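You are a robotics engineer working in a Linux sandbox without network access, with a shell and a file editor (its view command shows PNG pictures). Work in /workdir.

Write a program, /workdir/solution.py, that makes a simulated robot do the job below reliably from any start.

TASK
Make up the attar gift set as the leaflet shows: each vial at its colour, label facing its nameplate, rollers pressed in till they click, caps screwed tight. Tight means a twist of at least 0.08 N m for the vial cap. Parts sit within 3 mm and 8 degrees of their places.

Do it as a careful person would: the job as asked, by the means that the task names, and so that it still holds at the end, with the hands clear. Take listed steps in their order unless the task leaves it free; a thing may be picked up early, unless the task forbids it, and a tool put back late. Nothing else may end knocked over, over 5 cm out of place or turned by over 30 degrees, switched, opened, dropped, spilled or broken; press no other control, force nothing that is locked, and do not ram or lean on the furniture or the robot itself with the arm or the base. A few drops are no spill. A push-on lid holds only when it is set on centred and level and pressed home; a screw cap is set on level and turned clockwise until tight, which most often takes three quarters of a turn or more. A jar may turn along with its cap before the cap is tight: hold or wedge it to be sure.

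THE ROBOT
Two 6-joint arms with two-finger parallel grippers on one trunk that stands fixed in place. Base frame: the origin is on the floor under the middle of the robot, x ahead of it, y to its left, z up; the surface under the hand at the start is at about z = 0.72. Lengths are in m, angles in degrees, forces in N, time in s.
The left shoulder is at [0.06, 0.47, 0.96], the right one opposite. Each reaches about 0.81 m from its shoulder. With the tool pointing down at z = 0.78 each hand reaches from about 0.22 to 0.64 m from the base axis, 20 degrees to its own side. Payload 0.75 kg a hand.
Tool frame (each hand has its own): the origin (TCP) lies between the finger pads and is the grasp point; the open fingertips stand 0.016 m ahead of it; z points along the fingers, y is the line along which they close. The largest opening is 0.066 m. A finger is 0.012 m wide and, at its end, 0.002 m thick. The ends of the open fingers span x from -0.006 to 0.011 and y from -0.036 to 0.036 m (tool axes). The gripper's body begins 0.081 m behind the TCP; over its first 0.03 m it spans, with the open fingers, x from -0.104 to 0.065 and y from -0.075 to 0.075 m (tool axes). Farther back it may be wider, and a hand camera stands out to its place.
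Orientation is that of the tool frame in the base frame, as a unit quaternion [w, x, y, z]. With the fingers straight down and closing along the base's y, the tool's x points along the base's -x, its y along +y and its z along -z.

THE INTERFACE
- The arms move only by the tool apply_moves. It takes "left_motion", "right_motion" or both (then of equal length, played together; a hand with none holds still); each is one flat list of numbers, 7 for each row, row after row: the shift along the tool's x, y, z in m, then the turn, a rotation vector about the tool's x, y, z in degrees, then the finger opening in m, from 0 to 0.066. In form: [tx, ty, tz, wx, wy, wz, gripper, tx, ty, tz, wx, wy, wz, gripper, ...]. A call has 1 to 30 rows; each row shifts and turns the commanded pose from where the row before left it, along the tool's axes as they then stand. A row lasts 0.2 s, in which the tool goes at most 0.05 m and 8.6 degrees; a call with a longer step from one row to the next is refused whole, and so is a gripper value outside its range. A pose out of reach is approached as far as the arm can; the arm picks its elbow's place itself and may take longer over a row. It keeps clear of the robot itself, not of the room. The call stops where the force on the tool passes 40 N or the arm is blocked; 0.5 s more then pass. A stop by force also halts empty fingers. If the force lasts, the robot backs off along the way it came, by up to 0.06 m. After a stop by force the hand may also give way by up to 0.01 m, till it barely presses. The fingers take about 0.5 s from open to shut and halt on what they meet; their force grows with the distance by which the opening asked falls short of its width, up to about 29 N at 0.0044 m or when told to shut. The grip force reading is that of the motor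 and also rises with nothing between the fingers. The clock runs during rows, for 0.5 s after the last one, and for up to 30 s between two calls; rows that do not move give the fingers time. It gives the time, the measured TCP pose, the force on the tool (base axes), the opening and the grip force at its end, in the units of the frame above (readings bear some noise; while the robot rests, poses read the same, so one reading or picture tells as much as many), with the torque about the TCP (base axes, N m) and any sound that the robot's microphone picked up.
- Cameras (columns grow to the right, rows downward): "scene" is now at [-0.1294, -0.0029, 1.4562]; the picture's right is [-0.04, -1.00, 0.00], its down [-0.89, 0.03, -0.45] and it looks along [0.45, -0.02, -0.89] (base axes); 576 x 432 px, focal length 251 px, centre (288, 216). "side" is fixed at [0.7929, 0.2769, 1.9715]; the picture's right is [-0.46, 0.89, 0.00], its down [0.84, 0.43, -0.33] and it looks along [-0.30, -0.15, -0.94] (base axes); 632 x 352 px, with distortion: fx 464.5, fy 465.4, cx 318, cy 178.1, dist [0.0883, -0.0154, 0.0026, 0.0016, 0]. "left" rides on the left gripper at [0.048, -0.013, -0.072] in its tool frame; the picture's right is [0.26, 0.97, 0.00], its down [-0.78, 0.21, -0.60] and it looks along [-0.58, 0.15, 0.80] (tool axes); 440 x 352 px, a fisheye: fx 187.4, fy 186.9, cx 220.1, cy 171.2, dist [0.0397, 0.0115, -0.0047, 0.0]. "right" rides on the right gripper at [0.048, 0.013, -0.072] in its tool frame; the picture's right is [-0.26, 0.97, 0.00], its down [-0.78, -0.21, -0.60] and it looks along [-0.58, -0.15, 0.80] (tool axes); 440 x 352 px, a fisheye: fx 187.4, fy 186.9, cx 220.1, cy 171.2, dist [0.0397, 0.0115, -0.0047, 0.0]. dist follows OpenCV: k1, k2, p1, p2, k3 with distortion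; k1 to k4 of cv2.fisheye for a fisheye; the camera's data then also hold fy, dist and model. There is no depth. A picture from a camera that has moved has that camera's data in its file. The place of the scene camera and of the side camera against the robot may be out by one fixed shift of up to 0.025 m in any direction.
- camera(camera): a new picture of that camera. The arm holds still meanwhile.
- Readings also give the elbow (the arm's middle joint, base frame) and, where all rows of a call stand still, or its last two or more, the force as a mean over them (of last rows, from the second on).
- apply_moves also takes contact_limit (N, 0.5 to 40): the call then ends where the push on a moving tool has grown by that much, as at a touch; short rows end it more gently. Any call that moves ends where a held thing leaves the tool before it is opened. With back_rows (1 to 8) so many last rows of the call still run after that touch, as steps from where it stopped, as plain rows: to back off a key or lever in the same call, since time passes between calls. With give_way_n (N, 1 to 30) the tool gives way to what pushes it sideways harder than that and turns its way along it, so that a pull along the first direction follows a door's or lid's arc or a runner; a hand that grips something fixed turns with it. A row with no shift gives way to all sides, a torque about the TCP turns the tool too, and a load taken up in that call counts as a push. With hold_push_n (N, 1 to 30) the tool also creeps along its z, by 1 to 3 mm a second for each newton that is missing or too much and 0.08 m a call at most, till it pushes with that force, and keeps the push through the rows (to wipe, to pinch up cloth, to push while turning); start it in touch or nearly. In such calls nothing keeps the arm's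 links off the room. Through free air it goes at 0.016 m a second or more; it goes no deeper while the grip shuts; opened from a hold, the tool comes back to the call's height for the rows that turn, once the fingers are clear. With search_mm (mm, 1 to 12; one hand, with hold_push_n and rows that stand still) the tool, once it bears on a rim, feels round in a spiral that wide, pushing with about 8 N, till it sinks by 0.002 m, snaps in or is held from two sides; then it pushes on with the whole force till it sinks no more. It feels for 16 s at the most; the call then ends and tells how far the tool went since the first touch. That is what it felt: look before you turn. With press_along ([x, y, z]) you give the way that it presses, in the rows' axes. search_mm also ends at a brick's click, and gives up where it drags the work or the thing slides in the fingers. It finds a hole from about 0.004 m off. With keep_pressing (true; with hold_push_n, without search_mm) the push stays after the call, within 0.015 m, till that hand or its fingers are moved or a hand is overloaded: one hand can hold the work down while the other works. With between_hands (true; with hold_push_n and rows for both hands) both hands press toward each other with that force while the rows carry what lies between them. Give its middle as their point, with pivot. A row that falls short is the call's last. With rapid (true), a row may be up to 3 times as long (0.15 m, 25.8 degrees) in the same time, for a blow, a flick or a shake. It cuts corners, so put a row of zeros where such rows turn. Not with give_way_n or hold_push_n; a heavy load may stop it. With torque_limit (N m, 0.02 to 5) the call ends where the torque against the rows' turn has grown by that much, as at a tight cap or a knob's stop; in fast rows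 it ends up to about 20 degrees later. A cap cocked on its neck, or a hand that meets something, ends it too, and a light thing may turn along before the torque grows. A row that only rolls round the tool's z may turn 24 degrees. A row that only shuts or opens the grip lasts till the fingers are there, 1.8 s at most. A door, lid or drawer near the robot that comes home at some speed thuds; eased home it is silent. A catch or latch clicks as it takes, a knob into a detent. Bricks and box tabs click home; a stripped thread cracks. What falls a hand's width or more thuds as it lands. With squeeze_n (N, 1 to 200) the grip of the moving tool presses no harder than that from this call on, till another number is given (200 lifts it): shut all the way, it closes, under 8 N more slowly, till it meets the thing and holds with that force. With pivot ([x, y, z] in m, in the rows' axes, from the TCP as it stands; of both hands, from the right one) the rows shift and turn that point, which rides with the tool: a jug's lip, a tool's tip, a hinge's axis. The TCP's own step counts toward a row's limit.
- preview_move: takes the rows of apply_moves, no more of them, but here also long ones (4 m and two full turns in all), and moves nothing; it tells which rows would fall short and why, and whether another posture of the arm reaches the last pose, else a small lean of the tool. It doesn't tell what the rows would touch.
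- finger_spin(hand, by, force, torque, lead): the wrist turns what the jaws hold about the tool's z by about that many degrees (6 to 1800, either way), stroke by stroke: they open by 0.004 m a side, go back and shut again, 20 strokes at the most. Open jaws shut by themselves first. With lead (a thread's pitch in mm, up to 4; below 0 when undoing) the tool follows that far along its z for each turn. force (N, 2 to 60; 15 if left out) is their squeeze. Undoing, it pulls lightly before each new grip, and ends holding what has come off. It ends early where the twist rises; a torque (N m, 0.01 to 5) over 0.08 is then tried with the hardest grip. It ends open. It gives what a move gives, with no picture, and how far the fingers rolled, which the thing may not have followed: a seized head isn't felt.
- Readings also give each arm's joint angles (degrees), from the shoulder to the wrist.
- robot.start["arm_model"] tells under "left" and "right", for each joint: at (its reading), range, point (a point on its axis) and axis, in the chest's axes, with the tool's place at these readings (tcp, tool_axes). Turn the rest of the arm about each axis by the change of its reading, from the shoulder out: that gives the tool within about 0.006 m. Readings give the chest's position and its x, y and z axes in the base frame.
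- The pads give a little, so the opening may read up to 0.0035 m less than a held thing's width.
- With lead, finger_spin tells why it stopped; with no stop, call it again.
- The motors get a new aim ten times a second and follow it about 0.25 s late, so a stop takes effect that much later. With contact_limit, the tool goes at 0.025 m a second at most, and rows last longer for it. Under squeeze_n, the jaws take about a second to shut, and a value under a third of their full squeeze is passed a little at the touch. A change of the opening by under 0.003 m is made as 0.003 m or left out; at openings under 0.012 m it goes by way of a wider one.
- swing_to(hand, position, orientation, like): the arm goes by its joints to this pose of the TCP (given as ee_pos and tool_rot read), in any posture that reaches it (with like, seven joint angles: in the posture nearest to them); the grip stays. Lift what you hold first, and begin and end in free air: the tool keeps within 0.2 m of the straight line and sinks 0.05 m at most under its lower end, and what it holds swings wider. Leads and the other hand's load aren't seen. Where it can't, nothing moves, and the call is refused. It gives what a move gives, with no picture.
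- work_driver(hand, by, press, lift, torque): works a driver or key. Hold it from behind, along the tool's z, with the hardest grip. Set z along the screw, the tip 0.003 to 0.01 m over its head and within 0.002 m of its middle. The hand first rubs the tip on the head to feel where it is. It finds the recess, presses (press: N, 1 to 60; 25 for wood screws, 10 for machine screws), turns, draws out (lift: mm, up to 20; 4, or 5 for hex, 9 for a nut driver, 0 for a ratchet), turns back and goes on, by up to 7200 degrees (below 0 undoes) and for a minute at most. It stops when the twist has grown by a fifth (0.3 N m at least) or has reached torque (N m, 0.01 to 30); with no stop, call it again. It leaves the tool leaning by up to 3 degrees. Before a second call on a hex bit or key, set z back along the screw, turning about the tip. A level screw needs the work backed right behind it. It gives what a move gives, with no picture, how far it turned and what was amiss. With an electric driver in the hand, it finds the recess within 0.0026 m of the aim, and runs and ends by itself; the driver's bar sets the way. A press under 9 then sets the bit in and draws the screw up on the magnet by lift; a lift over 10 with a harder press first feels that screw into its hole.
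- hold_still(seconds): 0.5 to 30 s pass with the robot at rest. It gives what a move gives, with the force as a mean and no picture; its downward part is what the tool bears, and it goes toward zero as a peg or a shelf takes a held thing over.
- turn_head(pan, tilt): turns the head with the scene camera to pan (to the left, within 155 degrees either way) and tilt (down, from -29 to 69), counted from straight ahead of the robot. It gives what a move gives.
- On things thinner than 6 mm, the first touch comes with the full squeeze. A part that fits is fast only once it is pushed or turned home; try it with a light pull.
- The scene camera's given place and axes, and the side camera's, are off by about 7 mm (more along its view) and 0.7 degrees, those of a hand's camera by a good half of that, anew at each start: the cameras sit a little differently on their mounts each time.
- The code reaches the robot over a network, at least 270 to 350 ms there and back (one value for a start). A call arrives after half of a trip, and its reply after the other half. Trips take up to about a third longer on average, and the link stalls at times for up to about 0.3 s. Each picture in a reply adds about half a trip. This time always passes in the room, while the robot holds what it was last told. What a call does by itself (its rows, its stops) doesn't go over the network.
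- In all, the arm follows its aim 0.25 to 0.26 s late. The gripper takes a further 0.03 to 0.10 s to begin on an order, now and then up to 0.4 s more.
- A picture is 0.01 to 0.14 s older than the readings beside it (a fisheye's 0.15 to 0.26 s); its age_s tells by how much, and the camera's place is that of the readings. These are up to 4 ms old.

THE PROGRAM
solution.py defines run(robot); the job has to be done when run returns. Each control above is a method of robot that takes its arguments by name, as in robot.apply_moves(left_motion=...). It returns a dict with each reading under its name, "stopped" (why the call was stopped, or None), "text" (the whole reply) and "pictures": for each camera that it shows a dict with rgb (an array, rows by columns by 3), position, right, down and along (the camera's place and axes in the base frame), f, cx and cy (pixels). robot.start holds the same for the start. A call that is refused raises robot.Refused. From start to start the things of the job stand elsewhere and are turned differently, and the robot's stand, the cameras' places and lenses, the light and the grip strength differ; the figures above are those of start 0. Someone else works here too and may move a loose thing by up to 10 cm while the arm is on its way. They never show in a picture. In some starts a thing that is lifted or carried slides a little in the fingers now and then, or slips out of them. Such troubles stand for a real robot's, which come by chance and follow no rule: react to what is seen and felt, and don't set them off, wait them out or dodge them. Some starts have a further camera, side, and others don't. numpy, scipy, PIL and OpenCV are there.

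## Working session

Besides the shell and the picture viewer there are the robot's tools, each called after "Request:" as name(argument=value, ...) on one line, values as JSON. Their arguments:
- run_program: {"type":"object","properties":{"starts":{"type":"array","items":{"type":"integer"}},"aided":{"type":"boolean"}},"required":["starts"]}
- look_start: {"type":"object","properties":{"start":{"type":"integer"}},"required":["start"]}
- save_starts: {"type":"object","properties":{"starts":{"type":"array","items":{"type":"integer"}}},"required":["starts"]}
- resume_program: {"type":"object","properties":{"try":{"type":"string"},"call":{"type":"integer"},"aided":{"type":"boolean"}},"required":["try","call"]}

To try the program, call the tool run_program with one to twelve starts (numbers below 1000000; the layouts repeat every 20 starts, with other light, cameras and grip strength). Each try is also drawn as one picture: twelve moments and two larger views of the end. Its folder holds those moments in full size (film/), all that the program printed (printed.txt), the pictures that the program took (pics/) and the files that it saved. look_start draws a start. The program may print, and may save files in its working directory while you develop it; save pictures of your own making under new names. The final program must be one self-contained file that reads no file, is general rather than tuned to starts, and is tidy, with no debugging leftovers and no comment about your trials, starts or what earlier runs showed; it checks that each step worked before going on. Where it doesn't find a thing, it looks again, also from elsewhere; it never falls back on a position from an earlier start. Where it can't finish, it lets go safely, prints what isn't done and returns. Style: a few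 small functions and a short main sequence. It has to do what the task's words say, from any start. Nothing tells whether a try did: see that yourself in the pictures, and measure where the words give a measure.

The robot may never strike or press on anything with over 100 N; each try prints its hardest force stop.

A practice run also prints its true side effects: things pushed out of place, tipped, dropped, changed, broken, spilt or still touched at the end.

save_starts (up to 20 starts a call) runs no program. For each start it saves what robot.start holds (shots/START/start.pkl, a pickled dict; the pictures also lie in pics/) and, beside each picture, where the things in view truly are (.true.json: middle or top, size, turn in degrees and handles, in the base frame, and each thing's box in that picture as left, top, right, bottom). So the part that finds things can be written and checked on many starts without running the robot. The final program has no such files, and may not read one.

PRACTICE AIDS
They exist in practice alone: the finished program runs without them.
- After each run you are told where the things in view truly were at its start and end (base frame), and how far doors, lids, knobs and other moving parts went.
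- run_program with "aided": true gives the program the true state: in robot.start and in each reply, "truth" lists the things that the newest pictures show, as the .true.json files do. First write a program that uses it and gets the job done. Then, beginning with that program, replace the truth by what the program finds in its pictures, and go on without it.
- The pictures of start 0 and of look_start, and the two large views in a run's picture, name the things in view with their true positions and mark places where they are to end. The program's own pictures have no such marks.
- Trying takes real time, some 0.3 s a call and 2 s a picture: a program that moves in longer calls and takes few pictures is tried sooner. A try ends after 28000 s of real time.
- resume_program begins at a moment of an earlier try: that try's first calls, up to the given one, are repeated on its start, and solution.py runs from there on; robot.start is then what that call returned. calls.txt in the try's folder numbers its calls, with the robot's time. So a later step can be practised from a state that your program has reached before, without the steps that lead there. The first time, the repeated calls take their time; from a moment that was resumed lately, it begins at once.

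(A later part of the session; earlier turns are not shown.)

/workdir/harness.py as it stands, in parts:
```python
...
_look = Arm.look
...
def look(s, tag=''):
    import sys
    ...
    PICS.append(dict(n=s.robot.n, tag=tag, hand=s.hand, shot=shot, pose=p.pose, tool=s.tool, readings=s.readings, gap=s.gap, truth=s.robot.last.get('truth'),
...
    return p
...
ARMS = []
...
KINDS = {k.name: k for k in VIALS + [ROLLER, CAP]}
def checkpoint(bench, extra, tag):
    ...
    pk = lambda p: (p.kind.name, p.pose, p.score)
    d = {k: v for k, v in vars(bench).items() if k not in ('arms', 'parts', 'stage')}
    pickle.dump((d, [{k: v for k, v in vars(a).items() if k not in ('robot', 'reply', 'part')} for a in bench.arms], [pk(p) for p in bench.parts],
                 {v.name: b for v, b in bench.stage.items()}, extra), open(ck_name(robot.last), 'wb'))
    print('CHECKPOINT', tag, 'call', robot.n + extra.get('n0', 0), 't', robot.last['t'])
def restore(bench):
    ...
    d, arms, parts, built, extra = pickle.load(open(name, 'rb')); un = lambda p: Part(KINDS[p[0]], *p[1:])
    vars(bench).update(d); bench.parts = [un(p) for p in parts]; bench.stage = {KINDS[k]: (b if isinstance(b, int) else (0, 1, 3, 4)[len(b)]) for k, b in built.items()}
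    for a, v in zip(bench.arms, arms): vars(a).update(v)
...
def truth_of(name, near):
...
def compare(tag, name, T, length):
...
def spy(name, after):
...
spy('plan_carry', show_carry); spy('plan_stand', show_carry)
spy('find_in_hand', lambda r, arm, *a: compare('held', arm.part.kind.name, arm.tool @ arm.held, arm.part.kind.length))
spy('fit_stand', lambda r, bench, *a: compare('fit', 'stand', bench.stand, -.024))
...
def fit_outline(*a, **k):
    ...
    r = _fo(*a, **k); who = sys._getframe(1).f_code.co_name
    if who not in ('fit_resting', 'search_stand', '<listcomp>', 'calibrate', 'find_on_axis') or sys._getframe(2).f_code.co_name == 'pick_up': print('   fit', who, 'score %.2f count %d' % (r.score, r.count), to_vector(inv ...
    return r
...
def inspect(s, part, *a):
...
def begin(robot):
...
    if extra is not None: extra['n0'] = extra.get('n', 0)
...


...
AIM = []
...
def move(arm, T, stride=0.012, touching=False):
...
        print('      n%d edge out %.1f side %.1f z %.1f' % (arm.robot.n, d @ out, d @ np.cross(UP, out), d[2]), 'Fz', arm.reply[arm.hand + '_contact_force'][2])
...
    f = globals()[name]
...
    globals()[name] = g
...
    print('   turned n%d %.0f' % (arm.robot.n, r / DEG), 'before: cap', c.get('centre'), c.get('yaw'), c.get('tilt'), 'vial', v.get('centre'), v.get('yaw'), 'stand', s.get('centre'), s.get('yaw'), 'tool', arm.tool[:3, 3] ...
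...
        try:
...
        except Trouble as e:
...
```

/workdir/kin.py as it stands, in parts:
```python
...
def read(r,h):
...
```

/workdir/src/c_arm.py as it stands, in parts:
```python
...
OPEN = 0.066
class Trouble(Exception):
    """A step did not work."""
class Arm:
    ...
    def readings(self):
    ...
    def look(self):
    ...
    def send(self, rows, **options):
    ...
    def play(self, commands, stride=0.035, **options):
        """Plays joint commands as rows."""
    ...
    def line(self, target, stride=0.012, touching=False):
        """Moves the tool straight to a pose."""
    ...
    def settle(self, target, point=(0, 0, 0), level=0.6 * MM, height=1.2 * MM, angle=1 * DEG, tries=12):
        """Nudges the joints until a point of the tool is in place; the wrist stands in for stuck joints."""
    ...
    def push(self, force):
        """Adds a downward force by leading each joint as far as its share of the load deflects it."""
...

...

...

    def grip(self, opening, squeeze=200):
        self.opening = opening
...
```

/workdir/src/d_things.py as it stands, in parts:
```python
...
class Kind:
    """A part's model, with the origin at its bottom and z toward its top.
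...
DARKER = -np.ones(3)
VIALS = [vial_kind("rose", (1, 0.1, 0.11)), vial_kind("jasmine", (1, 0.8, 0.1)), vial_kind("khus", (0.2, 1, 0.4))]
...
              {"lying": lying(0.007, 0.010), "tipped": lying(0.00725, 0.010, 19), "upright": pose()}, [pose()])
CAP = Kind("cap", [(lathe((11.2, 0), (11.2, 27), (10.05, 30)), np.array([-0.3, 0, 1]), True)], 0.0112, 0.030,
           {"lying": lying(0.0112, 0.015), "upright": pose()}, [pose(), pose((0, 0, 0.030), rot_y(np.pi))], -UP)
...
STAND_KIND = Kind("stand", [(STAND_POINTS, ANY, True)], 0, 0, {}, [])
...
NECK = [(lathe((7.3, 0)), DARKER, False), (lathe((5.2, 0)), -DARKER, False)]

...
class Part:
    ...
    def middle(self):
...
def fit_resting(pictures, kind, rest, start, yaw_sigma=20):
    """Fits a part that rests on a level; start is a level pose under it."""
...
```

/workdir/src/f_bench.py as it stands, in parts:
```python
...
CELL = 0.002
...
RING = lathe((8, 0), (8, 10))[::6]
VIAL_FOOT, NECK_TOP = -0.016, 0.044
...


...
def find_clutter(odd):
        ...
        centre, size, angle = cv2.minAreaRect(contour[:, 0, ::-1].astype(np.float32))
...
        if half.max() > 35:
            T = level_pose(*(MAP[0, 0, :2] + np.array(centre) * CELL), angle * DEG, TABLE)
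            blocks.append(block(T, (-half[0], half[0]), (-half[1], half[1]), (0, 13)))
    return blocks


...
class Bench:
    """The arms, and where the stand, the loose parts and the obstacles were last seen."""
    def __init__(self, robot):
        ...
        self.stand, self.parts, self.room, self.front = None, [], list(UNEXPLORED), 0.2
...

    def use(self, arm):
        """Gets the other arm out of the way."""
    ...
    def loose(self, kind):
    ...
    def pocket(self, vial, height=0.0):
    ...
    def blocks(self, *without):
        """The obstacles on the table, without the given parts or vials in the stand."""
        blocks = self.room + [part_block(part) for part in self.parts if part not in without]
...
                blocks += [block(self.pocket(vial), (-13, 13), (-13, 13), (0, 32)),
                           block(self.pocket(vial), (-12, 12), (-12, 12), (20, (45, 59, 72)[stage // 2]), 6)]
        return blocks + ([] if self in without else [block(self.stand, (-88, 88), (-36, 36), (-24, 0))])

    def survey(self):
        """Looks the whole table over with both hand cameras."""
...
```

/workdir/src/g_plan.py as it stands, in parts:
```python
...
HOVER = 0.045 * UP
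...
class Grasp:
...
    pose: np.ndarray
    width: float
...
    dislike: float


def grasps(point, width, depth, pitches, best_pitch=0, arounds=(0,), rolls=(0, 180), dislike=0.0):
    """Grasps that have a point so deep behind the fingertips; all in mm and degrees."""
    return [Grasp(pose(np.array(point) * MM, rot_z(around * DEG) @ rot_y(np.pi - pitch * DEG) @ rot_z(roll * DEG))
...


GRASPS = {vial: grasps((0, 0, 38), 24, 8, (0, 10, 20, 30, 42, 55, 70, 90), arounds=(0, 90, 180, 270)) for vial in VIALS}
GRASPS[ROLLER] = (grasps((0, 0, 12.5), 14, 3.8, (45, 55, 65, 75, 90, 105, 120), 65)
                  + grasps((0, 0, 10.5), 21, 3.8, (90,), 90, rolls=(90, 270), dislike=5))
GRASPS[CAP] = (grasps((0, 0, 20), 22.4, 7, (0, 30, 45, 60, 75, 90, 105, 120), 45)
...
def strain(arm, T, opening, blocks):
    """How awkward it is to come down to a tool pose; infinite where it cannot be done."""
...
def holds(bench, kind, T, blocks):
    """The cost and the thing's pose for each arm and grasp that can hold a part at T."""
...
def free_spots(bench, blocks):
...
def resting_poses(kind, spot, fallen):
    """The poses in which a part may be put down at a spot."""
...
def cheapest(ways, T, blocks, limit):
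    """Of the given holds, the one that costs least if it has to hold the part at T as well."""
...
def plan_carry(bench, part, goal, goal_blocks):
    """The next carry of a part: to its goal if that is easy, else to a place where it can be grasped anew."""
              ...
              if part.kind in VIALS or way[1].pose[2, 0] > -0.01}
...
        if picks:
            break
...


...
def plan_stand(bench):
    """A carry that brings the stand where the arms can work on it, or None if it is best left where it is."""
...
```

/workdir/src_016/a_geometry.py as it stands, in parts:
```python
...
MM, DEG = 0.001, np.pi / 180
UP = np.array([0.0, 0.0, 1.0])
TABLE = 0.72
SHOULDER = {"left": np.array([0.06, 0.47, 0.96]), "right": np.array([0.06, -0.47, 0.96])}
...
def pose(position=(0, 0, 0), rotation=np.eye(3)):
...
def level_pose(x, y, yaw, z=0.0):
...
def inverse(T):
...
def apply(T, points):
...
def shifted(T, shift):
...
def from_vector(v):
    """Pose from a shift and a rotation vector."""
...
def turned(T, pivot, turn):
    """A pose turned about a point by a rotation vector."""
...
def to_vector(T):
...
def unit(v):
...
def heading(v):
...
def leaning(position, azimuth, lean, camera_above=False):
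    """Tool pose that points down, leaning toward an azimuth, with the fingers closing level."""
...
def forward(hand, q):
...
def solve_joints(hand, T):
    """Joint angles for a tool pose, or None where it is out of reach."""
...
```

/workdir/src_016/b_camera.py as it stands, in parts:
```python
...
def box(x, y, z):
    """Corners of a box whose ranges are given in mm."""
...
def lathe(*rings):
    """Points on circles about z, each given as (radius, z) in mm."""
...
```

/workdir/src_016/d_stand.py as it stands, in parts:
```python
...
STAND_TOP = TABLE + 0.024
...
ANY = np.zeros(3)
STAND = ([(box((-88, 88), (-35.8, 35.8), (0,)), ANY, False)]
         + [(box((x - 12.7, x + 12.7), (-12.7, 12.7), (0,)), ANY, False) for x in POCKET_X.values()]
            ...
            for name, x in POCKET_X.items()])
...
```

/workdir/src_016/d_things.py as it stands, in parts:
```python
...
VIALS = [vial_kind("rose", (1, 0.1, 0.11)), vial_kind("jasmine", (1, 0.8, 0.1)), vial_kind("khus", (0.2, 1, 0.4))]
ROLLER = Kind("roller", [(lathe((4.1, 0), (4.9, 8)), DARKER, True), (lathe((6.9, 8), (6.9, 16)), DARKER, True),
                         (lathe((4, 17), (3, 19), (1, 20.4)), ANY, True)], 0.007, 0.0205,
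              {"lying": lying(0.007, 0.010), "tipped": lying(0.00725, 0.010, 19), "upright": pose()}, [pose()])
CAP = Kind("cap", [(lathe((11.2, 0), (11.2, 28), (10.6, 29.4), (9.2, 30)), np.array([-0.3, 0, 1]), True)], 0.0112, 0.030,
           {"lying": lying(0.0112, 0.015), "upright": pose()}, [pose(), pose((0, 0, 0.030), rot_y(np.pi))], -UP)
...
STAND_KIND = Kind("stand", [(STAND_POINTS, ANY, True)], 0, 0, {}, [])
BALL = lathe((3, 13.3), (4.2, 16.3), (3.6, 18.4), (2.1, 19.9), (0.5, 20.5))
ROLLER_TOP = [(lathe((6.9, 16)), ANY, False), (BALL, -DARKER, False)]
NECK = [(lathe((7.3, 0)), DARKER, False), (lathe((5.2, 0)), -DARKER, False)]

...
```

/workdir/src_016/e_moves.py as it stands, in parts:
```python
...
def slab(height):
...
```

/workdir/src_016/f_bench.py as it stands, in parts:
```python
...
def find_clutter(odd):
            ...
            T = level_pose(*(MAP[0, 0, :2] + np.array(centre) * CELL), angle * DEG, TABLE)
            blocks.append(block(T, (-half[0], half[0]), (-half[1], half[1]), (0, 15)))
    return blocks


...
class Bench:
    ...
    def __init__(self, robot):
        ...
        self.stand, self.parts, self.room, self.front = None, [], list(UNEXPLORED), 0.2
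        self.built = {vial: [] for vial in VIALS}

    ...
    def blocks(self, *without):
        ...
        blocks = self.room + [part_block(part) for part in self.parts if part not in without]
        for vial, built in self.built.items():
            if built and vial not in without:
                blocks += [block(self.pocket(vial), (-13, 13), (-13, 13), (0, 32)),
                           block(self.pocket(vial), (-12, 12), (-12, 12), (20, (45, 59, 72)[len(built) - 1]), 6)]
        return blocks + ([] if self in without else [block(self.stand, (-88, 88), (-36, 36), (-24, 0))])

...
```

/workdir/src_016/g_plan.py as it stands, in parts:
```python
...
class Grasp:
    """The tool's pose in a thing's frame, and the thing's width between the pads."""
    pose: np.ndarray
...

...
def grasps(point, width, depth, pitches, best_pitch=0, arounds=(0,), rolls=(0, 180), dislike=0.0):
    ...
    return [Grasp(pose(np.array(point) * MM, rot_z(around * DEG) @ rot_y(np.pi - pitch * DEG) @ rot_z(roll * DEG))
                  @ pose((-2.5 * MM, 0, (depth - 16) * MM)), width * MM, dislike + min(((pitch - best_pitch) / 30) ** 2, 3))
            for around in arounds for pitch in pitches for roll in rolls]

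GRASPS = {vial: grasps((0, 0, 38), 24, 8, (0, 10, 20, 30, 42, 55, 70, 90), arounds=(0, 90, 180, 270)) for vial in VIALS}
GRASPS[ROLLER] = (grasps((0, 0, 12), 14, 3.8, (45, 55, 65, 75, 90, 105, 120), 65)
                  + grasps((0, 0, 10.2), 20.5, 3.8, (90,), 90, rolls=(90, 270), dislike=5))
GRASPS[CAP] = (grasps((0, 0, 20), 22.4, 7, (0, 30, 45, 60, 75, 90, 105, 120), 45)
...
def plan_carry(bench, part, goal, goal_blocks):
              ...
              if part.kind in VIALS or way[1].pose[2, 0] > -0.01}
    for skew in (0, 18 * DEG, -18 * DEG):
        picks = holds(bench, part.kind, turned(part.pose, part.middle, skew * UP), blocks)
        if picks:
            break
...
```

View /workdir/v/a.png

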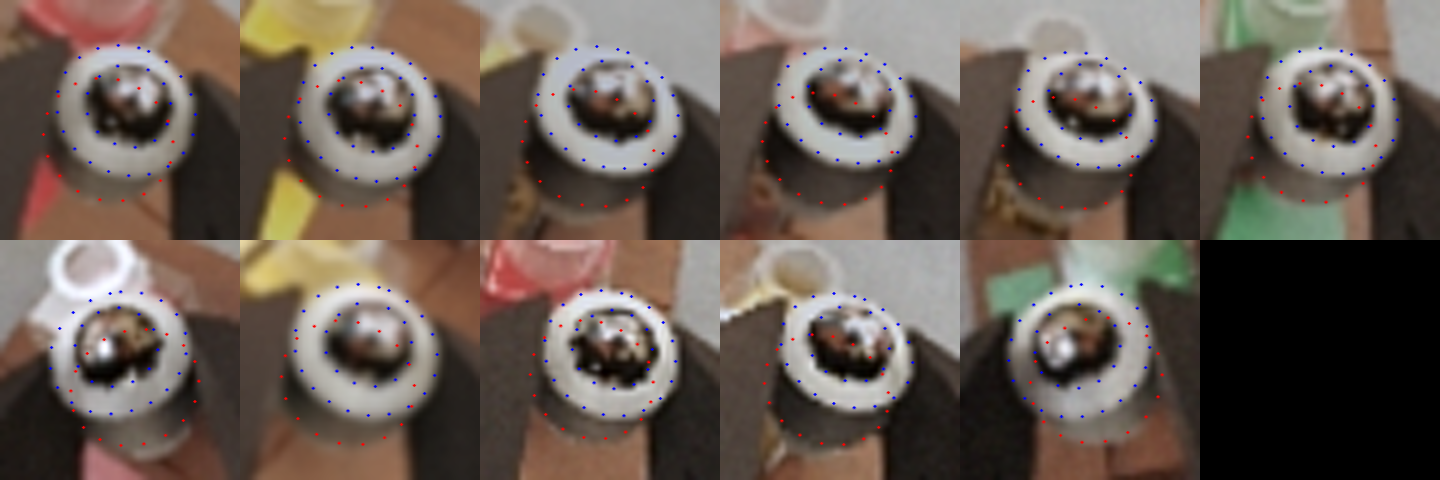

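```bash
cd /workdir && cp -r src src_016 && python - <<'EOF'
import re
def sub(f, a, b):
    s = open(f).read(); assert s.count(a) == 1, (f, a, s.count(a)); open(f, 'w').write(s.replace(a, b))
sub('src/c_arm.py', '''    def grip(self, opening, squeeze=200):''', '''    def relax(self):
        self.play([self.readings + self.sag])

    def twist(self, angle, torque):
        """Rolls the tool slowly, until the twist against it has grown to the torque; returns how far it got."""
        start = self.readings[5]
        self.command = self.command + [0, 0, 0, 0, 0, angle]
        self.send([[0, 0, 0, 0, 0, angle / DEG / 30, self.opening]] * 30, torque_limit=torque)
        return self.readings[5] - start

    def grip(self, opening, squeeze=200):''')
sub('src/d_things.py', '''ROLLER = Kind("roller", [(lathe((4.1, 0), (4.9, 8)), DARKER, True), (lathe((6.9, 8), (6.9, 16)), DARKER, True),
                         (lathe((4, 17), (3, 19), (1, 20.4)), ANY, True)], 0.007, 0.0205,''',
'''BALL = lathe((4.7, 16.3), (4.26, 18.3), (3, 19.9), (1.2, 20.85))
ROLLER = Kind("roller", [(lathe((4.1, 0), (4.9, 8)), DARKER, True), (lathe((7.1, 8), (7.1, 17)), DARKER, True),
                         (BALL, ANY, True)], 0.007, 0.021,''')
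sub('src/d_things.py', '(11.2, 28), (10.6, 29.4), (9.2, 30))', '(11.2, 27), (10.05, 30))')
sub('src/d_things.py', '''BALL = lathe((3, 13.3), (4.2, 16.3), (3.6, 18.4), (2.1, 19.9), (0.5, 20.5))
ROLLER_TOP = [(lathe((6.9, 16)), ANY, False), (BALL, -DARKER, False)]
''', '''ROLLER_TOP = [(lathe((7.2, 17)), DARKER, False), (BALL, -DARKER, False)]
CAP_TOP = [(lathe((10.05, 30)), ANY, False)]
''')
sub('src/f_bench.py', '''        half = np.array(size) * CELL / MM / 2
''', '''        half = np.array(size) * CELL / MM / 2 - 1.5
''')
sub('src/f_bench.py', '(-half[1], half[1]), (0, 15)))', '(-half[1], half[1]), (0, 13)))')
sub('src/f_bench.py', '''VIAL_FOOT, NECK_TOP = -0.016, 0.044
''', '''VIAL_FOOT, NECK_TOP = -0.016, 0.044
EMPTY, SEATED, ROLLER_SET, CLICKED, CAP_SET, TIGHT = range(6)
''')
sub('src/f_bench.py', 'self.built = {vial: [] for vial in VIALS}', 'self.stage = {vial: EMPTY for vial in VIALS}')
sub('src/f_bench.py', '''        for vial, built in self.built.items():
            if built and vial not in without:''', '''        for vial, stage in self.stage.items():
            if stage != EMPTY and vial not in without:''')
sub('src/f_bench.py', '(20, (45, 59, 72)[len(built) - 1]), 6)]', '(20, (45, 59, 72)[stage // 2]), 6)]')
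sub('src/g_plan.py', '''    width: float
    dislike: float

    @property
    def opening(self):
        return self.width + 0.016
''', '''    width: float
    opening: float
    dislike: float
''')
sub('src/g_plan.py', '''"""The tool's pose in a thing's frame, and the thing's width between the pads."""''', '''"""The tool's pose in a thing's frame, the thing's width between the pads and the opening to come with."""''')
sub('src/g_plan.py', '''                  @ pose((-2.5 * MM, 0, (depth - 16) * MM)), width * MM, dislike + min(((pitch - best_pitch) / 30) ** 2, 3))
            for around in arounds for pitch in pitches for roll in rolls]''', '''                  @ pose((-2.5 * MM, 0, (depth - 16) * MM)), width * MM, (width + room) * MM,
                  dislike + min(((pitch - best_pitch) / 30) ** 2, 3) + (16 - room) / 2)
            for around in arounds for pitch in pitches for roll in rolls for room in (16, 9)]''')
sub('src/g_plan.py', 'grasps((0, 0, 12), 14, 3.8', 'grasps((0, 0, 12.5), 14, 3.8')
sub('src/g_plan.py', 'grasps((0, 0, 10.2), 20.5, 3.8', 'grasps((0, 0, 10.5), 21, 3.8')
sub('src/g_plan.py', '''    for skew in (0, 18 * DEG, -18 * DEG):
        picks = holds(bench, part.kind, turned(part.pose, part.middle, skew * UP), blocks)
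''', '''    for around, skew in itertools.product((blocks, bench.room[:2]), np.array([0, 18, -18, 32, -32]) * DEG):
        picks = holds(bench, part.kind, turned(part.pose, part.middle, skew * UP), around)
''')
EOF
cat > src/h_hands.py <<'EOF'
# ---------------------------------------------------------------- taking, carrying and setting down
PADS = np.array([0.0025, 0, 0.01])
SQUEEZE = 25


def move(arm, T, stride=0.012, touching=False):
    if not arm.line(T, stride, touching):
        raise Trouble("the hand was stopped or lost what it held")


def come_above(bench, arm, T):
    travel(bench.use(arm), shifted(T, HOVER), bench.blocks() + [slab(0)])


def lower(arm, T):
    """Comes down to a pose where it may touch something, lining up just above it."""
    move(arm, shifted(T, 0.004 * UP))
    arm.settle(shifted(T, 0.004 * UP), PADS, level=0.8 * MM, height=0.8 * MM, tries=8)
    move(arm, T, touching=True)


def take(arm, part, T, grasp):
    """Takes a part whose pose is T from the hand's place above it, and lifts it."""
    lower(arm, T @ grasp.pose)
    arm.grip(0, SQUEEZE)
    if abs(arm.gap - grasp.width) > 0.004:
        let_go(arm)
        raise Trouble(f"the fingers missed the {part.kind.name}")
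    along_pads = to_vector(inverse(arm.tool @ pose(PADS)) @ T @ grasp.pose @ pose(PADS)) * [1, 0, 1, 0, 1, 0]
    arm.part, arm.held = part, pose(PADS) @ from_vector(along_pads) @ inverse(grasp.pose @ pose(PADS))
    move(arm, shifted(arm.tool, 0.8 * HOVER))


def let_go(arm):
    """Eases the grip, so that a part can settle between the fingers, then opens and rises."""
    width = arm.gap
    for room in (0.004, 0.013):
        arm.grip(min(width + room, OPEN))
    arm.part = None
    arm.line(shifted(arm.tool, HOVER))


def set_down(bench, arm, T, blocks):
    tool = T @ inverse(arm.held)
    travel(arm, shifted(tool, 0.8 * HOVER), blocks + [slab(0)])
    lower(arm, shifted(tool, -0.5 * MM * UP))
    let_go(arm)


def find_in_hand(arm, picture, pieces, sigma, least):
    """Renews the held part's pose against the tool from the hand's picture."""
    pieces = [(apply(arm.held, corners) - PADS, step, solid) for corners, step, solid in pieces]
    fit = fit_outline([picture], pieces, arm.tool @ pose(PADS), sigma)
    if fit.score < least:
        raise Trouble(f"the {arm.part.kind.name} has shifted in the fingers")
    arm.held = inverse(arm.tool) @ fit.pose @ pose(-PADS) @ arm.held


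def pick_up(bench, part, carry):
    """Looks once more from above the part, and takes it."""
    arm, grasp = carry.arm, carry.grasp
    arm.opening = grasp.opening
    come_above(bench, arm, carry.start @ grasp.pose)
    base = pose((*part.middle[:2], TABLE))
    again = fit_resting([arm.look()], part.kind, inverse(base) @ part.pose, base, 4)
    if again.score < 0.25:
        raise Trouble(f"the {part.kind.name} has been moved")
    bench.parts.remove(part)
    take(arm, part, again.pose @ inverse(part.pose) @ carry.start, grasp)


def fetch(bench, kind, vial, height):
    """Takes a loose part so that it can go to a height over the vial's pocket, setting it down on the way if need be.

    Returns the arm and the part's pose at that goal, turned to suit the grasp.
    """
    part = bench.loose(kind)
    for _ in range(4):
        bench.inspect(part)
        carry = plan_carry(bench, part, bench.pocket(vial, height), bench.blocks(part, vial))
        pick_up(bench, part, carry)
        if carry.final:
            return carry.arm, carry.end
        set_down(bench, carry.arm, carry.end, bench.blocks())
        part.pose = carry.end
        bench.parts.append(part)
    raise Trouble(f"the {kind.name} could not be grasped the right way")


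def tilt_in(arm, rim, edge, tilt, slide, depths):
    """Brings the held part into an opening edge first; returns whether it got in.

    rim is the part's pose with its bottom level with the opening. The edge, a point of that bottom, is
    dipped to the first depth, slid against the wall and led down along it; then the part comes upright.
    """
    pivot, tip, (dip, led, full) = apply(rim, edge), apply(arm.held, edge), np.array(depths) * MM
    out = unit(pivot - rim[:3, 3])
    tilted = turned(rim, pivot, np.cross(UP, out) * tilt * DEG) @ inverse(arm.held)

    def depth():
        return pivot[2] - apply(arm.tool, tip)[2]

    def go(T, aside, down):
        there = apply(arm.tool, tip) + aside * MM * out - down * UP
        move(arm, shifted(T, there - apply(T, tip)), 0.004, touching=True)

    start = shifted(tilted, 0.004 * UP - 0.003 * out)
    move(arm, start)
    arm.settle(start, tip, level=0.6 * MM, tries=10)
    go(tilted, 0, dip - depth())
    for _ in range(2):
        go(tilted, slide, 0.001)
        go(tilted, 0, led - depth())
        if depth() > 0.7 * led:
            go(rim @ inverse(arm.held), 0, full - depth())
            break
    return depth() > 0.68 * full


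def slip_over(arm, rim):
    """Lowers the held cap over the roller, whose ball guides it; returns whether it got down."""
    for height in (0.0155, 0.009, 0.004, -0.001):
        T = shifted(rim, height * UP) @ inverse(arm.held)
        move(arm, T, 0.006, touching=height < 0.015)
        if height > 0.015:
            arm.settle(T, arm.held[:3, 3], level=0.5 * MM, tries=10)
    return (arm.tool @ arm.held)[2, 3] - rim[2, 3] < 0.004
EOF
cat > src/i_steps.py <<'EOF'
# ---------------------------------------------------------------- the steps of the job
STROKE, TWIST, BEARING, PITCH = 150 * DEG, 0.11, 15, 0.002
ROLLER_LOOSE, ROLLER_HOME, CAP_LOOSE = NECK_TOP - 0.007, NECK_TOP - 0.008, NECK_TOP - 0.007


def fit_stand(bench, arm, picture, least=0.5):
    """Renews the stand's pose from a near picture."""
    hiding = [apply(bench.pocket(vial), box((-13, 13), (-13, 13), (0, 45))) for vial in VIALS if bench.stage[vial]]
    hiding += [apply(arm.tool @ arm.held, 1.15 * arm.part.kind.hull)] if arm.part else []
    fit = fit_outline([picture], STAND, bench.stand, (4, 4, 0.5, 0.3, 0.3, 3), (7, 5, 3, 2, 2), hiding)
    if fit.score < least or fit.count < 40:
        raise Trouble("the stand is not where it was seen")
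    bench.stand = level_pose(*fit.pose[:2, 3], heading(fit.pose[:, 0]), STAND_TOP)


def look_at_stand(bench, arm):
    picture = look_at(bench.use(arm), bench.stand[:3, 3], (0.17, 0.2, 0.24), bench.blocks() + [slab(0)], lambda sight: -2 * sight[2])
    fit_stand(bench, arm, picture)


def place_stand(bench):
    """Brings the stand to where the hands reach straight down to its pockets."""
    carry = plan_stand(bench)
    if carry:
        arm, grasp = carry.arm, carry.grasp
        look_at_stand(bench, arm)
        arm.opening = min(grasp.opening, grasp.width + 0.013)
        come_above(bench, arm, bench.stand @ grasp.pose)
        fit_stand(bench, arm, arm.look())
        take(arm, Part(STAND_KIND, bench.stand), bench.stand, grasp)
        bench.stand = carry.end
        set_down(bench, arm, carry.end, bench.blocks(bench))
        look_at_stand(bench, arm)


def seat_vial(bench, vial):
    arm, _ = fetch(bench, vial, vial, -0.003)
    find_in_hand(arm, arm.look(), vial.pieces, (0.5, 0.3, 0.15, 0.7, 3, 0.7), 0.4)
    for _ in range(4):
        travel(arm, bench.pocket(vial, 0.022) @ inverse(arm.held), bench.blocks() + [slab(0)])
        picture = arm.look()
        fit_stand(bench, arm, picture, 0.4)
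        find_in_hand(arm, picture, vial.pieces, (0.3, 0.1, 0.1, 0.3, 1, 0.3), 0.3)
        corner = np.sign(apply(inverse(bench.pocket(vial)), SHOULDER[arm.hand])) * [0.012, 0.012, 0]
        if tilt_in(arm, bench.pocket(vial), corner, 11, 7, (4.5, 11, 17.5)):
            return let_go(arm)
        move(arm, shifted(arm.tool, 0.025 * UP))
    raise Trouble(f"the {vial.name} vial does not go into its pocket")


def find_on_axis(picture, pieces, T, spread):
    """Finds an upright round thing at T's height, within some mm of T; returns its pose and the fit's score."""
    starts = [shifted(T, np.array([x, y, 0]) * spread * MM) for x in (0, -1, 1) for y in (0, -1, 1)]
    fits = [fit_outline([picture], pieces, start, (spread, spread, 0.2, 0.1, 0.1, 0.1), (4, 3, 2, 2)) for start in starts]
    fit = max(fits, key=lambda fit: fit.score - 0.03 * np.linalg.norm((fit.pose - T)[:2, 3]) / MM)
    return shifted(T, (fit.pose - T)[:3, 3] * [1, 1, 0]), fit.score


def sight_neck(bench, arm, vial, goal):
    """Stops short of the neck with the held part and finds both in one picture; returns the part's pose on the rim."""
    kind, tool = arm.part.kind, goal @ inverse(arm.held)
    ahead = unit((tool[:3, 2] + 0.1 * tool[:3, 0]) * [1, 1, 0])
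    travel(arm, shifted(tool, 0.028 * UP - (3 * kind.radius + 0.024) * ahead), bench.blocks() + [slab(0)])
    picture = arm.look()
    fit_stand(bench, arm, picture, 0.3)
    top, pieces, height = (ROLLER_TOP, NECK, NECK_TOP) if kind is ROLLER else (CAP_TOP, ROLLER_TOP, ROLLER_HOME)
    find_in_hand(arm, picture, top, (0.8, 0.4, 0.3, 0.3, 1.2, 0.3), 0.5)
    neck, score = find_on_axis(picture, pieces, bench.pocket(vial, height), 0.6)
    neck = neck if score > 0.5 else bench.pocket(vial)
    rim = pose((*neck[:2, 3], STAND_TOP + NECK_TOP), goal[:3, :3])
    move(arm, shifted(rim, 0.022 * UP) @ inverse(arm.held))
    return rim, ahead


def set_roller(bench, vial):
    arm, goal = fetch(bench, ROLLER, vial, NECK_TOP - 0.004)
    for _ in range(4):
        rim, ahead = sight_neck(bench, arm, vial, goal)
        if tilt_in(arm, rim, 0.0041 * ahead @ rim[:3, :3], 20, 4, (2.5, 5, 6)):
            return let_go(arm)
        move(arm, shifted(arm.tool, 0.025 * UP))
    raise Trouble(f"the roller does not find the {vial.name} vial's neck")


def set_cap(bench, vial):
    arm, goal = fetch(bench, CAP, vial, NECK_TOP - 0.004)
    for _ in range(4):
        if slip_over(arm, sight_neck(bench, arm, vial, goal)[0]):
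            return let_go(arm)
        move(arm, shifted(arm.tool, 0.025 * UP))
    raise Trouble(f"the cap does not go over the {vial.name} vial's roller")


def come_upright(bench, vial, height, opening, rolls):
    """Brings the better arm straight above the vial; returns it and its pose with the fingertips so high over the rim."""
    above, options = leaning(bench.pocket(vial, NECK_TOP + height + 0.016)[:3, 3], 0, 0), []
    for arm, roll in itertools.product(bench.arms, rolls):
        q = solve_joints(arm.hand, above)
        if q is not None:
            T = forward(arm.hand, np.r_[q[:5], roll * DEG])
            options.append((strain(arm, T, opening, bench.blocks(vial)), arm, T))
    cost, arm, T = min(options, key=lambda option: option[0], default=(np.inf, None, None))
    if cost == np.inf:
        raise Trouble(f"the {vial.name} vial is out of reach")
    arm.opening = opening
    come_above(bench, arm, T)
    return arm, T


def over(T, thing, x=0.0):
    """The tool pose T shifted on its level, so that an upright thing lies at that x of the tool."""
    return shifted(T, (thing[:3, 3] - apply(T, (x, 0, 0))) * [1, 1, 0])


def right_up(bench, vial):
    """Stands up what leans on the neck, by nearly closing the fingers round it from several sides."""
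    for roll in (-45, 45, -45):
        arm, T = come_upright(bench, vial, 0.003, 0.05, [roll])
        lower(arm, over(T, bench.pocket(vial), PADS[0]))
        for opening in (0.024, 0.017, 0.05):
            arm.grip(opening, 5)
        move(arm, shifted(T, HOVER))


def press_roller(bench, vial):
    for righted in (False, True):
        arm, T = come_upright(bench, vial, 0.0135, 0.004, (0, -45, 45, -90, 90))
        picture = arm.look()
        fit_stand(bench, arm, picture, 0.3)
        roller, score = find_on_axis(picture, ROLLER_TOP, bench.pocket(vial, ROLLER_LOOSE), 1.5)
        if score > 0.55:
            break
        if righted:
            bench.stage[vial] = SEATED
            raise Trouble(f"no roller stands in the {vial.name} vial")
        right_up(bench, vial)
    lower(arm, over(T, roller, PADS[0]))
    arm.sounds = ""
    for _ in range(10):
        if not arm.push(5) or "snap" in arm.sounds or arm.reply[arm.hand + "_contact_force"][2] > 35:
            break
    arm.line(shifted(T, HOVER))
    if "snap" not in arm.sounds:
        raise Trouble(f"the roller did not click into the {vial.name} vial")


def turn_cap(bench, arm, vial):
    """One clockwise stroke, bearing down so that the stand does not turn along; returns how far the cap went."""
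    arm.grip(0)
    if abs(arm.gap - 2 * CAP.radius) > 0.003:
        let_go(arm)
        bench.stage[vial] = CLICKED
        raise Trouble(f"no cap stands on the {vial.name} vial")
    arm.push(BEARING)
    angle = arm.twist(STROKE, TWIST)
    arm.relax()
    arm.grip(0.036)
    return angle


def screw_cap(bench, vial):
    """Screws the cap down until the twist stops two strokes in a row at the same place."""
    arm, T = come_upright(bench, vial, 0.001, 0.036, [-STROKE / 2 / DEG])
    strokes = []
    for _ in range(12):
        picture, sunk = arm.look(), min(sum(strokes) / (2 * np.pi) * PITCH, 0.005)
        fit_stand(bench, arm, picture, 0.25)
        cap, score = find_on_axis(picture, CAP_TOP, bench.pocket(vial, CAP_LOOSE - sunk), 1.5)
        T = over(T, cap if score > 0.55 else bench.pocket(vial), 0.7 * MM)
        move(arm, T)
        arm.settle(T, PADS, level=0.7 * MM, tries=6)
        strokes.append(turn_cap(bench, arm, vial))
        if len(strokes) > 1 and strokes[-2] < STROKE - 3 * DEG and strokes[-1] < 25 * DEG:
            return move(arm, shifted(arm.tool, HOVER))
        move(arm, T)
    raise Trouble(f"the {vial.name} vial's cap does not get tight")


def free_hands(bench):
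    """Lifts the hands and puts what they still hold on the table."""
    for arm in bench.arms:
        if not arm.part and arm.opening < arm.gap - 0.002:
            arm.relax()
            let_go(arm)
        if arm.tool[2, 3] < TABLE + 0.11:
            arm.line(shifted(arm.tool, 0.03 * UP))
        if arm.part and arm.gap > 0.006:
            ways = {(arm, Grasp(inverse(arm.held), arm.gap, arm.gap + 0.013, 0)): (0, None)}
            places = [(cheapest(ways, T, bench.blocks(), 100)[0] + 5 * np.linalg.norm(spot - arm.tool[:3, 3]), T)
                      for spot in free_spots(bench, bench.blocks()) for T in resting_poses(arm.part.kind, spot, False)]
            set_down(bench, arm, min(places, key=lambda place: place[0])[1], bench.blocks())
        arm.part = None


def look_around(bench):
    for arm in bench.arms:
        arm.opening = OPEN
    bench.stand = find_stand(bench.use(bench.arms[0]))
    look_at_stand(bench, bench.arms[0])
    bench.survey()


def next_step(bench):
    """Does what comes next: the vials first, then the rollers, then the caps."""
    vial = min(VIALS, key=lambda vial: (bench.stage[vial] + 1) // 2)
    if not any(bench.stage.values()):
        place_stand(bench)
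    (seat_vial, set_roller, press_roller, set_cap, screw_cap)[bench.stage[vial]](bench, vial)
    bench.stage[vial] += 1
EOF
python - <<'EOF'
def sub(f, a, b):
    s = open(f).read(); assert s.count(a) == 1, (f, a, s.count(a)); open(f, 'w').write(s.replace(a, b))
f='/workdir/harness.py'
sub(f, "tools={a.hand: (a.tool, a.gap) for a in ARMS}))", "tools={a.hand: (a.tool, a.gap) for a in ARMS}, held=s.held, kind=s.part and s.part.kind.name,\n                     stand=BENCH and BENCH[0].stand, stage=BENCH and list(BENCH[0].stage.values())))")
sub(f, "PICS = []\n", "PICS = []; BENCH = []\n")
sub(f, "('arms', 'parts', 'built')", "('arms', 'parts', 'stage')")
sub(f, "{v.name: [pk(p) for p in b] for v, b in bench.built.items()}", "{v.name: b for v, b in bench.stage.items()}")
sub(f, "bench.built = {KINDS[k]: [un(p) for p in b] for k, b in built.items()}", "bench.stage = {KINDS[k]: (b if isinstance(b, int) else (0, 1, 3, 4)[len(b)]) for k, b in built.items()}")
sub(f, "compare('held', arm.part.kind.name, arm.tool @ r[0], arm.part.kind.length))", "compare('held', arm.part.kind.name, arm.tool @ arm.held, arm.part.kind.length))")
sub(f, "bench = Bench(robot); extra = restore(bench)", "bench = Bench(robot); BENCH.append(bench); extra = restore(bench)")
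sub(f, "if who not in ('fit_resting', 'search_stand', '<listcomp>', 'calibrate')", "if who not in ('fit_resting', 'search_stand', '<listcomp>', 'calibrate', 'find_on_axis')")
s=open(f).read(); s=s[:s.index('def trace(')]
s+='''
spy('find_on_axis', lambda r, pic, pieces, T, *a: print('   axis n%d' % PICS[-1]['n'], {id(NECK): 'neck', id(ROLLER_TOP): 'roller', id(CAP_TOP): 'cap'}[id(pieces)], 'score %.2f' % r[1], (r[0] - T)[:2, 3] * 1e3))
AIM = []
_move = move
def move(arm, T, stride=0.012, touching=False):
    _move(arm, T, stride, touching)
    if AIM and touching:
        rim, edge = AIM[0]; d = (apply(arm.tool @ arm.held, edge) - apply(rim, edge)) * 1e3; out = unit(rim[:3, :3] @ edge) if edge.any() else rim[:3, 0]
        print('      n%d edge out %.1f side %.1f z %.1f' % (arm.robot.n, d @ out, d @ np.cross(UP, out), d[2]), 'Fz', arm.reply[arm.hand + '_contact_force'][2])
def aimed(name):
    f = globals()[name]
    def g(arm, rim, *a):
        AIM[:] = [(rim, a[0] if a else np.zeros(3))]
        try: r = f(arm, rim, *a); print('   ', name, arm.part.kind.name, 'OK' if r else 'MISSED'); return r
        finally: AIM.clear()
    globals()[name] = g
aimed('tilt_in'); aimed('slip_over')
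def show_turn(r, bench, arm, vial):
    c, v, s = (truth_of(n, arm.tool[:3, 3]) or {} for n in ('vial cap', 'attar vial', 'stand'))
    print('   turned n%d %.0f' % (arm.robot.n, r / DEG), 'before: cap', c.get('centre'), c.get('yaw'), c.get('tilt'), 'vial', v.get('centre'), v.get('yaw'), 'stand', s.get('centre'), s.get('yaw'), 'tool', arm.tool[:3, 3] * 1e3)
spy('turn_cap', show_turn)
def work(bench, extra, until=TIGHT):
    troubles, lost = 0, False
    while min(bench.stage.values()) < until and troubles < 8:
        try:
            if lost: free_hands(bench); look_around(bench); print('survey', ['%s %.2f %s' % (p.kind.name, p.score, p.middle[:2]) for p in bench.parts])
            lost = False; next_step(bench)
            checkpoint(bench, extra, ''.join(map(str, bench.stage.values())))
        except Trouble as e:
            print('TROUBLE n%d' % (bench.arms[0].robot.n + extra.get('n0', 0)), e); troubles += 1; lost = True
    free_hands(bench)
    for arm in bench.arms: park(arm)
    print('END', list(bench.stage.values()), 'troubles', troubles)
'''
open(f,'w').write(s)
EOF
sed -i 's/print(open(.out.txt.).read()\[-600:\])/print(open("out.txt").read()[-150:])/' harness.py
cat > exp.py <<'EOF'
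def main(robot):
    work(*begin(robot))
EOF
./build.sh harness.py exp.py
```

```text
(no output)
```

Request:
resume_program(try="016_start0", call=520, aided=true)

```text
start 0: the program ran to its end; ended at 1462 s after 260 calls; force stops 0; side effects: none; picture: runs/020_start0/film.png
truly, at the start (base frame, m): attar gift stand middle [0.485, 0.003, 0.732], turned 151.0 degrees; rose attar vial middle [0.527, -0.17, 0.75], turned 91.0 degrees; jasmine attar vial middle [0.567, -0.124, 0.75], turned 30.0 degrees; khus attar vial middle [0.291, -0.124, 0.75], turned -87.0 degrees; roller plug middle [0.428, 0.218, 0.727], turned -162.0 degrees; vial cap middle [0.281, 0.079, 0.731], turned 138.0 degrees; roller plug middle [0.479, 0.336, 0.727], turned -47.0 degrees; vial cap middle [0.38, 0.214, 0.731], turned 80.0 degrees; roller plug middle [0.3, 0.26, 0.727], turned -111.0 degrees; vial cap middle [0.446, 0.422, 0.731], turned -178.0 degrees; leaflet middle [0.751, 0.118, 0.853], turned -94.0 degrees
truly, at the end (base frame, m): attar gift stand middle [0.346, -0.044, 0.732], turned 136.0 degrees; rose attar vial middle [0.386, -0.083, 0.758], turned 134.0 degrees; jasmine attar vial middle [0.346, -0.045, 0.758], turned 136.0 degrees; khus attar vial middle [0.306, -0.006, 0.758], turned 136.0 degrees; vial cap middle [0.386, -0.083, 0.791], turned -144.0 degrees; vial cap middle [0.306, -0.006, 0.791], turned -136.0 degrees; vial cap middle [0.346, -0.045, 0.791], turned -155.0 degrees; new dial middle [0.49, -0.49, 0.727], turned -90.0 degrees; knurled dome nut middle [0.42, -0.74, 0.784], turned -90.0 degrees; minute hand middle [0.44, -0.74, 0.774], turned -90.0 degrees; hour hand middle [0.432, -0.74, 0.765], turned -90.0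 degrees; knurled ring nut middle [0.42, -0.74, 0.757], turned -90.0 degrees; stained dial middle [0.42, -0.74, 0.757], turned -90.0 degrees; onyx clock case middle [0.414, -0.74, 0.752], turned -90.0 degrees
[0.306, -0.007, 0.758] 136.0 stand [0.346, -0.045, 0.732] 136.0 tool [305.78  -8.64 801.42]
CHECKPOINT 555 call 779 t 1457.5
END [5, 5, 5] troubles 0
```

```bash
cd /workdir && cut -c1-230 $(ls -d runs/*_start0 | tail -1)/out.txt | grep -v "fit stand"
```

```text
restore 0.00026457513110643416 /workdir/cal/ck_937.3000_0.3140_-0.0039_0.8325_0.3978_-0.4709_0.9780.pkl 937.3
   fit fit_stand score 0.93 count 191 [-0.64 -0.17  0.44 -0.09  0.05 -0.08]
   axis n3 cap score 0.89 [ 0.19 -0.5 ]
   turned n11 150 before: cap [0.416, -0.065, 0.796] 52.0 0 vial [0.416, -0.065, 0.758] 150.0 stand [0.367, -0.037, 0.732] 150.0 tool [412.41 -67.43 805.34]
   fit fit_stand score 0.67 count 126 [ 0.22  2.83  0.11 -0.11  0.12 -1.36]
   axis n13 cap score 0.84 [-1.08 -0.  ]
   turned n19 150 before: cap [0.412, -0.068, 0.796] -99.0 0 vial [0.412, -0.068, 0.758] 148.0 stand [0.365, -0.039, 0.732] 149.0 tool [410.13 -70.25 805.03]
   fit fit_stand score 0.65 count 127 [ 0.1   1.82  0.42 -0.16  0.04 -1.16]
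   axis n21 cap score 0.85 [-1.26  0.2 ]
   turned n27 150 before: cap [0.41, -0.071, 0.795] 112.0 0 vial [0.41, -0.071, 0.758] 147.0 stand [0.364, -0.041, 0.732] 148.0 tool [408.19 -73.62 804.78]
   fit fit_stand score 0.63 count 122 [ 0.45  3.46  0.31 -0.1   0.05 -1.48]
   axis n29 cap score 0.85 [-1.25  0.32]
   turned n38 150 before: cap [0.407, -0.074, 0.794] -38.0 0 vial [0.407, -0.074, 0.758] 147.0 stand [0.361, -0.043, 0.732] 146.0 tool [407.36 -74.79 803.33]
   fit fit_stand score 0.71 count 117 [-0.18  0.33  0.56 -0.11  0.01  0.02]
   axis n40 cap score 0.78 [-1.73  0.53]
   turned n48 149 before: cap [0.407, -0.074, 0.793] 171.0 0 vial [0.407, -0.074, 0.758] 146.0 stand [0.361, -0.043, 0.732] 146.0 tool [405.5  -74.72 804.01]
   fit fit_stand score 0.79 count 131 [ 0.55  0.42  0.45 -0.08 -0.17 -0.28]
   axis n50 cap score 0.84 [-1.15  0.08]
   turned n62 149 before: cap [0.406, -0.075, 0.792] 20.0 0 vial [0.406, -0.075, 0.758] 146.0 stand [0.361, -0.043, 0.732] 146.0 tool [406.3  -77.05 804.32]
   fit fit_stand score 0.64 count 122 [ 0.1   1.62  0.46 -0.17 -0.11 -1.02]
   axis n64 cap score 0.83 [-0.64  0.45]
  [71 apply_moves] 1091.4 stopped in row 4 (right hand): the torque grew by the amount asked; the commanded pose is now the measured one ['stopped in row 4 (right hand): the torque grew by the amount asked; the commanded pose is n
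   turned n73 12 before: cap [0.406, -0.077, 0.792] -129.0 0 vial [0.406, -0.077, 0.758] 141.0 stand [0.36, -0.045, 0.732] 145.0 tool [403.62 -78.43 800.52]
   fit fit_stand score 0.66 count 126 [-0.1   2.02  0.2  -0.1   0.04 -1.29]
   axis n75 cap score 0.80 [-0.68  0.13]
  [81 apply_moves] 1103.7 stopped in row 3 (right hand): the torque grew by the amount asked; the commanded pose is now the measured one ['stopped in row 3 (right hand): the torque grew by the amount asked; the commanded pose is n
   turned n83 8 before: cap [0.404, -0.08, 0.791] -136.0 0 vial [0.404, -0.08, 0.758] 142.0 stand [0.358, -0.046, 0.732] 144.0 tool [402.54 -79.35 804.6 ]
CHECKPOINT 544 call 605 t 1110.3
   fit fit_stand score 0.94 count 232 [ 0.95  0.25  0.01 -0.1  -0.15 -0.27]
   axis n87 cap score 0.73 [ 0.71 -0.94]
   turned n95 150 before: cap [0.358, -0.047, 0.796] 33.0 0 vial [0.358, -0.047, 0.758] 144.0 stand [0.358, -0.047, 0.732] 144.0 tool [357.26 -48.48 805.16]
   fit fit_stand score 0.76 count 177 [ 0.1   1.41 -0.06 -0.09 -0.43 -0.47]
   axis n97 cap score 0.88 [ 0.32 -0.74]
   turned n107 150 before: cap [0.358, -0.048, 0.796] -117.0 0 vial [0.358, -0.048, 0.758] 142.0 stand [0.358, -0.048, 0.732] 143.0 tool [356.06 -50.3  801.35]
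   fit fit_stand score 0.81 count 182 [-0.08  2.64  0.1  -0.06 -0.38 -0.71]
   axis n109 cap score 0.94 [-0.13 -0.37]
   turned n117 150 before: cap [0.356, -0.05, 0.795] 91.0 0 vial [0.356, -0.05, 0.758] 142.0 stand [0.356, -0.05, 0.732] 142.0 tool [355.61 -51.24 803.07]
   fit fit_stand score 0.79 count 170 [-0.12  0.52 -0.27 -0.03 -0.32 -0.05]
   axis n119 cap score 0.95 [-0.17 -0.55]
   turned n129 150 before: cap [0.355, -0.05, 0.794] -62.0 0 vial [0.355, -0.05, 0.758] 142.0 stand [0.356, -0.05, 0.732] 142.0 tool [354.74 -51.18 803.63]
   fit fit_stand score 0.79 count 166 [ 0.23  0.23 -0.12 -0.06 -0.29 -0.06]
   axis n131 cap score 0.91 [-0.2 -0.3]
   turned n138 150 before: cap [0.355, -0.05, 0.793] 147.0 0 vial [0.355, -0.05, 0.758] 141.0 stand [0.356, -0.05, 0.732] 142.0 tool [354.01 -51.79 803.34]
   fit fit_stand score 0.82 count 188 [-0.15  0.81 -0.41  0.03 -0.42 -0.16]
   axis n140 cap score 0.93 [-0.23 -0.55]
  [146 apply_moves] 1244.1 stopped in row 30 (right hand): the torque grew by the amount asked; the commanded pose is now the measured one ['stopped in row 30 (right hand): the torque grew by the amount asked; the commanded pose i
   turned n148 142 before: cap [0.355, -0.051, 0.792] -3.0 0 vial [0.355, -0.051, 0.758] 141.0 stand [0.355, -0.051, 0.732] 142.0 tool [354.01 -51.57 803.17]
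   fit fit_stand score 0.83 count 213 [-0.15  1.36  0.01  0.03 -0.41 -0.11]
   axis n150 cap score 0.97 [0.15 0.08]
  [155 apply_moves] 1261.4 stopped in row 7 (right hand): the torque grew by the amount asked; the commanded pose is now the measured one ['stopped in row 7 (right hand): the torque grew by the amount asked; the commanded pose is 
   turned n157 28 before: cap [0.355, -0.051, 0.792] -145.0 0 vial [0.355, -0.051, 0.758] 139.0 stand [0.355, -0.051, 0.732] 142.0 tool [353.5  -53.22 802.39]
   fit fit_stand score 0.82 count 201 [-0.38  1.39 -0.25  0.07 -0.49 -0.91]
   axis n159 cap score 0.86 [-0.09 -0.3 ]
  [163 apply_moves] 1272.0 stopped in row 3 (right hand): the torque grew by the amount asked; the commanded pose is now the measured one ['stopped in row 3 (right hand): the torque grew by the amount asked; the commanded pose is 
   turned n165 2 before: cap [0.353, -0.053, 0.791] -151.0 0 vial [0.353, -0.053, 0.758] 139.0 stand [0.354, -0.053, 0.732] 141.0 tool [352.65 -55.29 803.71]
CHECKPOINT 554 call 687 t 1277.7
   fit fit_stand score 0.77 count 127 [ 0.66  3.68  1.48 -0.32 -0.43 -2.42]
   axis n170 cap score 0.90 [0.88 1.24]
   turned n182 149 before: cap [0.31, -0.018, 0.796] 45.0 0 vial [0.31, -0.018, 0.758] 138.0 stand [0.353, -0.055, 0.732] 138.0 tool [309.08 -15.27 800.28]
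   fit fit_stand score 0.84 count 155 [ 1.69 -0.69  1.3  -0.34 -0.23 -0.31]
   axis n184 cap score 0.90 [0.67 1.79]
   turned n195 150 before: cap [0.309, -0.015, 0.796] -95.0 0 vial [0.309, -0.015, 0.758] 139.0 stand [0.351, -0.053, 0.732] 138.0 tool [307.74 -12.19 803.43]
   fit fit_stand score 0.84 count 156 [ 2.79 -0.45  1.   -0.31 -0.2  -0.47]
   axis n197 cap score 0.89 [0.71 1.82]
   turned n203 149 before: cap [0.308, -0.012, 0.795] 116.0 0 vial [0.308, -0.012, 0.758] 137.0 stand [0.35, -0.051, 0.732] 137.0 tool [306.93  -9.14 804.01]
   fit fit_stand score 0.84 count 168 [ 3.43 -0.73  1.47 -0.44 -0.14 -0.55]
   axis n205 cap score 0.85 [1.05 2.1 ]
   turned n211 150 before: cap [0.307, -0.009, 0.794] -34.0 0 vial [0.307, -0.009, 0.758] 136.0 stand [0.348, -0.048, 0.732] 137.0 tool [304.99  -8.23 804.78]
   fit fit_stand score 0.87 count 159 [ 1.12 -0.29  1.55 -0.42 -0.18 -0.19]
   axis n213 cap score 0.82 [1.14 2.5 ]
   turned n220 149 before: cap [0.306, -0.007, 0.793] 177.0 0 vial [0.306, -0.007, 0.758] 137.0 stand [0.347, -0.047, 0.732] 137.0 tool [305.69  -7.24 803.25]
   fit fit_stand score 0.88 count 140 [ 0.59 -0.37  0.98 -0.27 -0.23 -0.1 ]
   axis n222 cap score 0.79 [0.95 2.14]
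   turned n234 149 before: cap [0.306, -0.007, 0.792] 27.0 0 vial [0.306, -0.007, 0.758] 137.0 stand [0.347, -0.046, 0.732] 137.0 tool [305.44  -4.68 801.77]
   fit fit_stand score 0.90 count 158 [ 0.9  -0.67  1.11 -0.29 -0.23 -0.25]
   axis n236 cap score 0.87 [0.85 1.93]
  [244 apply_moves] 1438.1 stopped in row 3 (left hand): the torque grew by the amount asked; the commanded pose is now the measured one ['stopped in row 3 (left hand): the torque grew by the amount asked; the commanded pose is no
   turned n246 10 before: cap [0.306, -0.006, 0.792] -122.0 0 vial [0.306, -0.006, 0.758] 136.0 stand [0.347, -0.045, 0.732] 136.0 tool [305.53  -8.   806.83]
   fit fit_stand score 0.83 count 133 [ 0.71  0.16  1.03 -0.32 -0.08 -0.06]
   axis n248 cap score 0.88 [1.23 0.72]
  [255 apply_moves] 1451.5 stopped in row 4 (left hand): the torque grew by the amount asked; the commanded pose is now the measured one ['stopped in row 4 (left hand): the torque grew by the amount asked; the commanded pose is no
   turned n257 12 before: cap [0.306, -0.007, 0.792] -131.0 0 vial [0.306, -0.007, 0.758] 136.0 stand [0.346, -0.045, 0.732] 136.0 tool [305.78  -8.64 801.42]
CHECKPOINT 555 call 779 t 1457.5
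END [5, 5, 5] troubles 0
```

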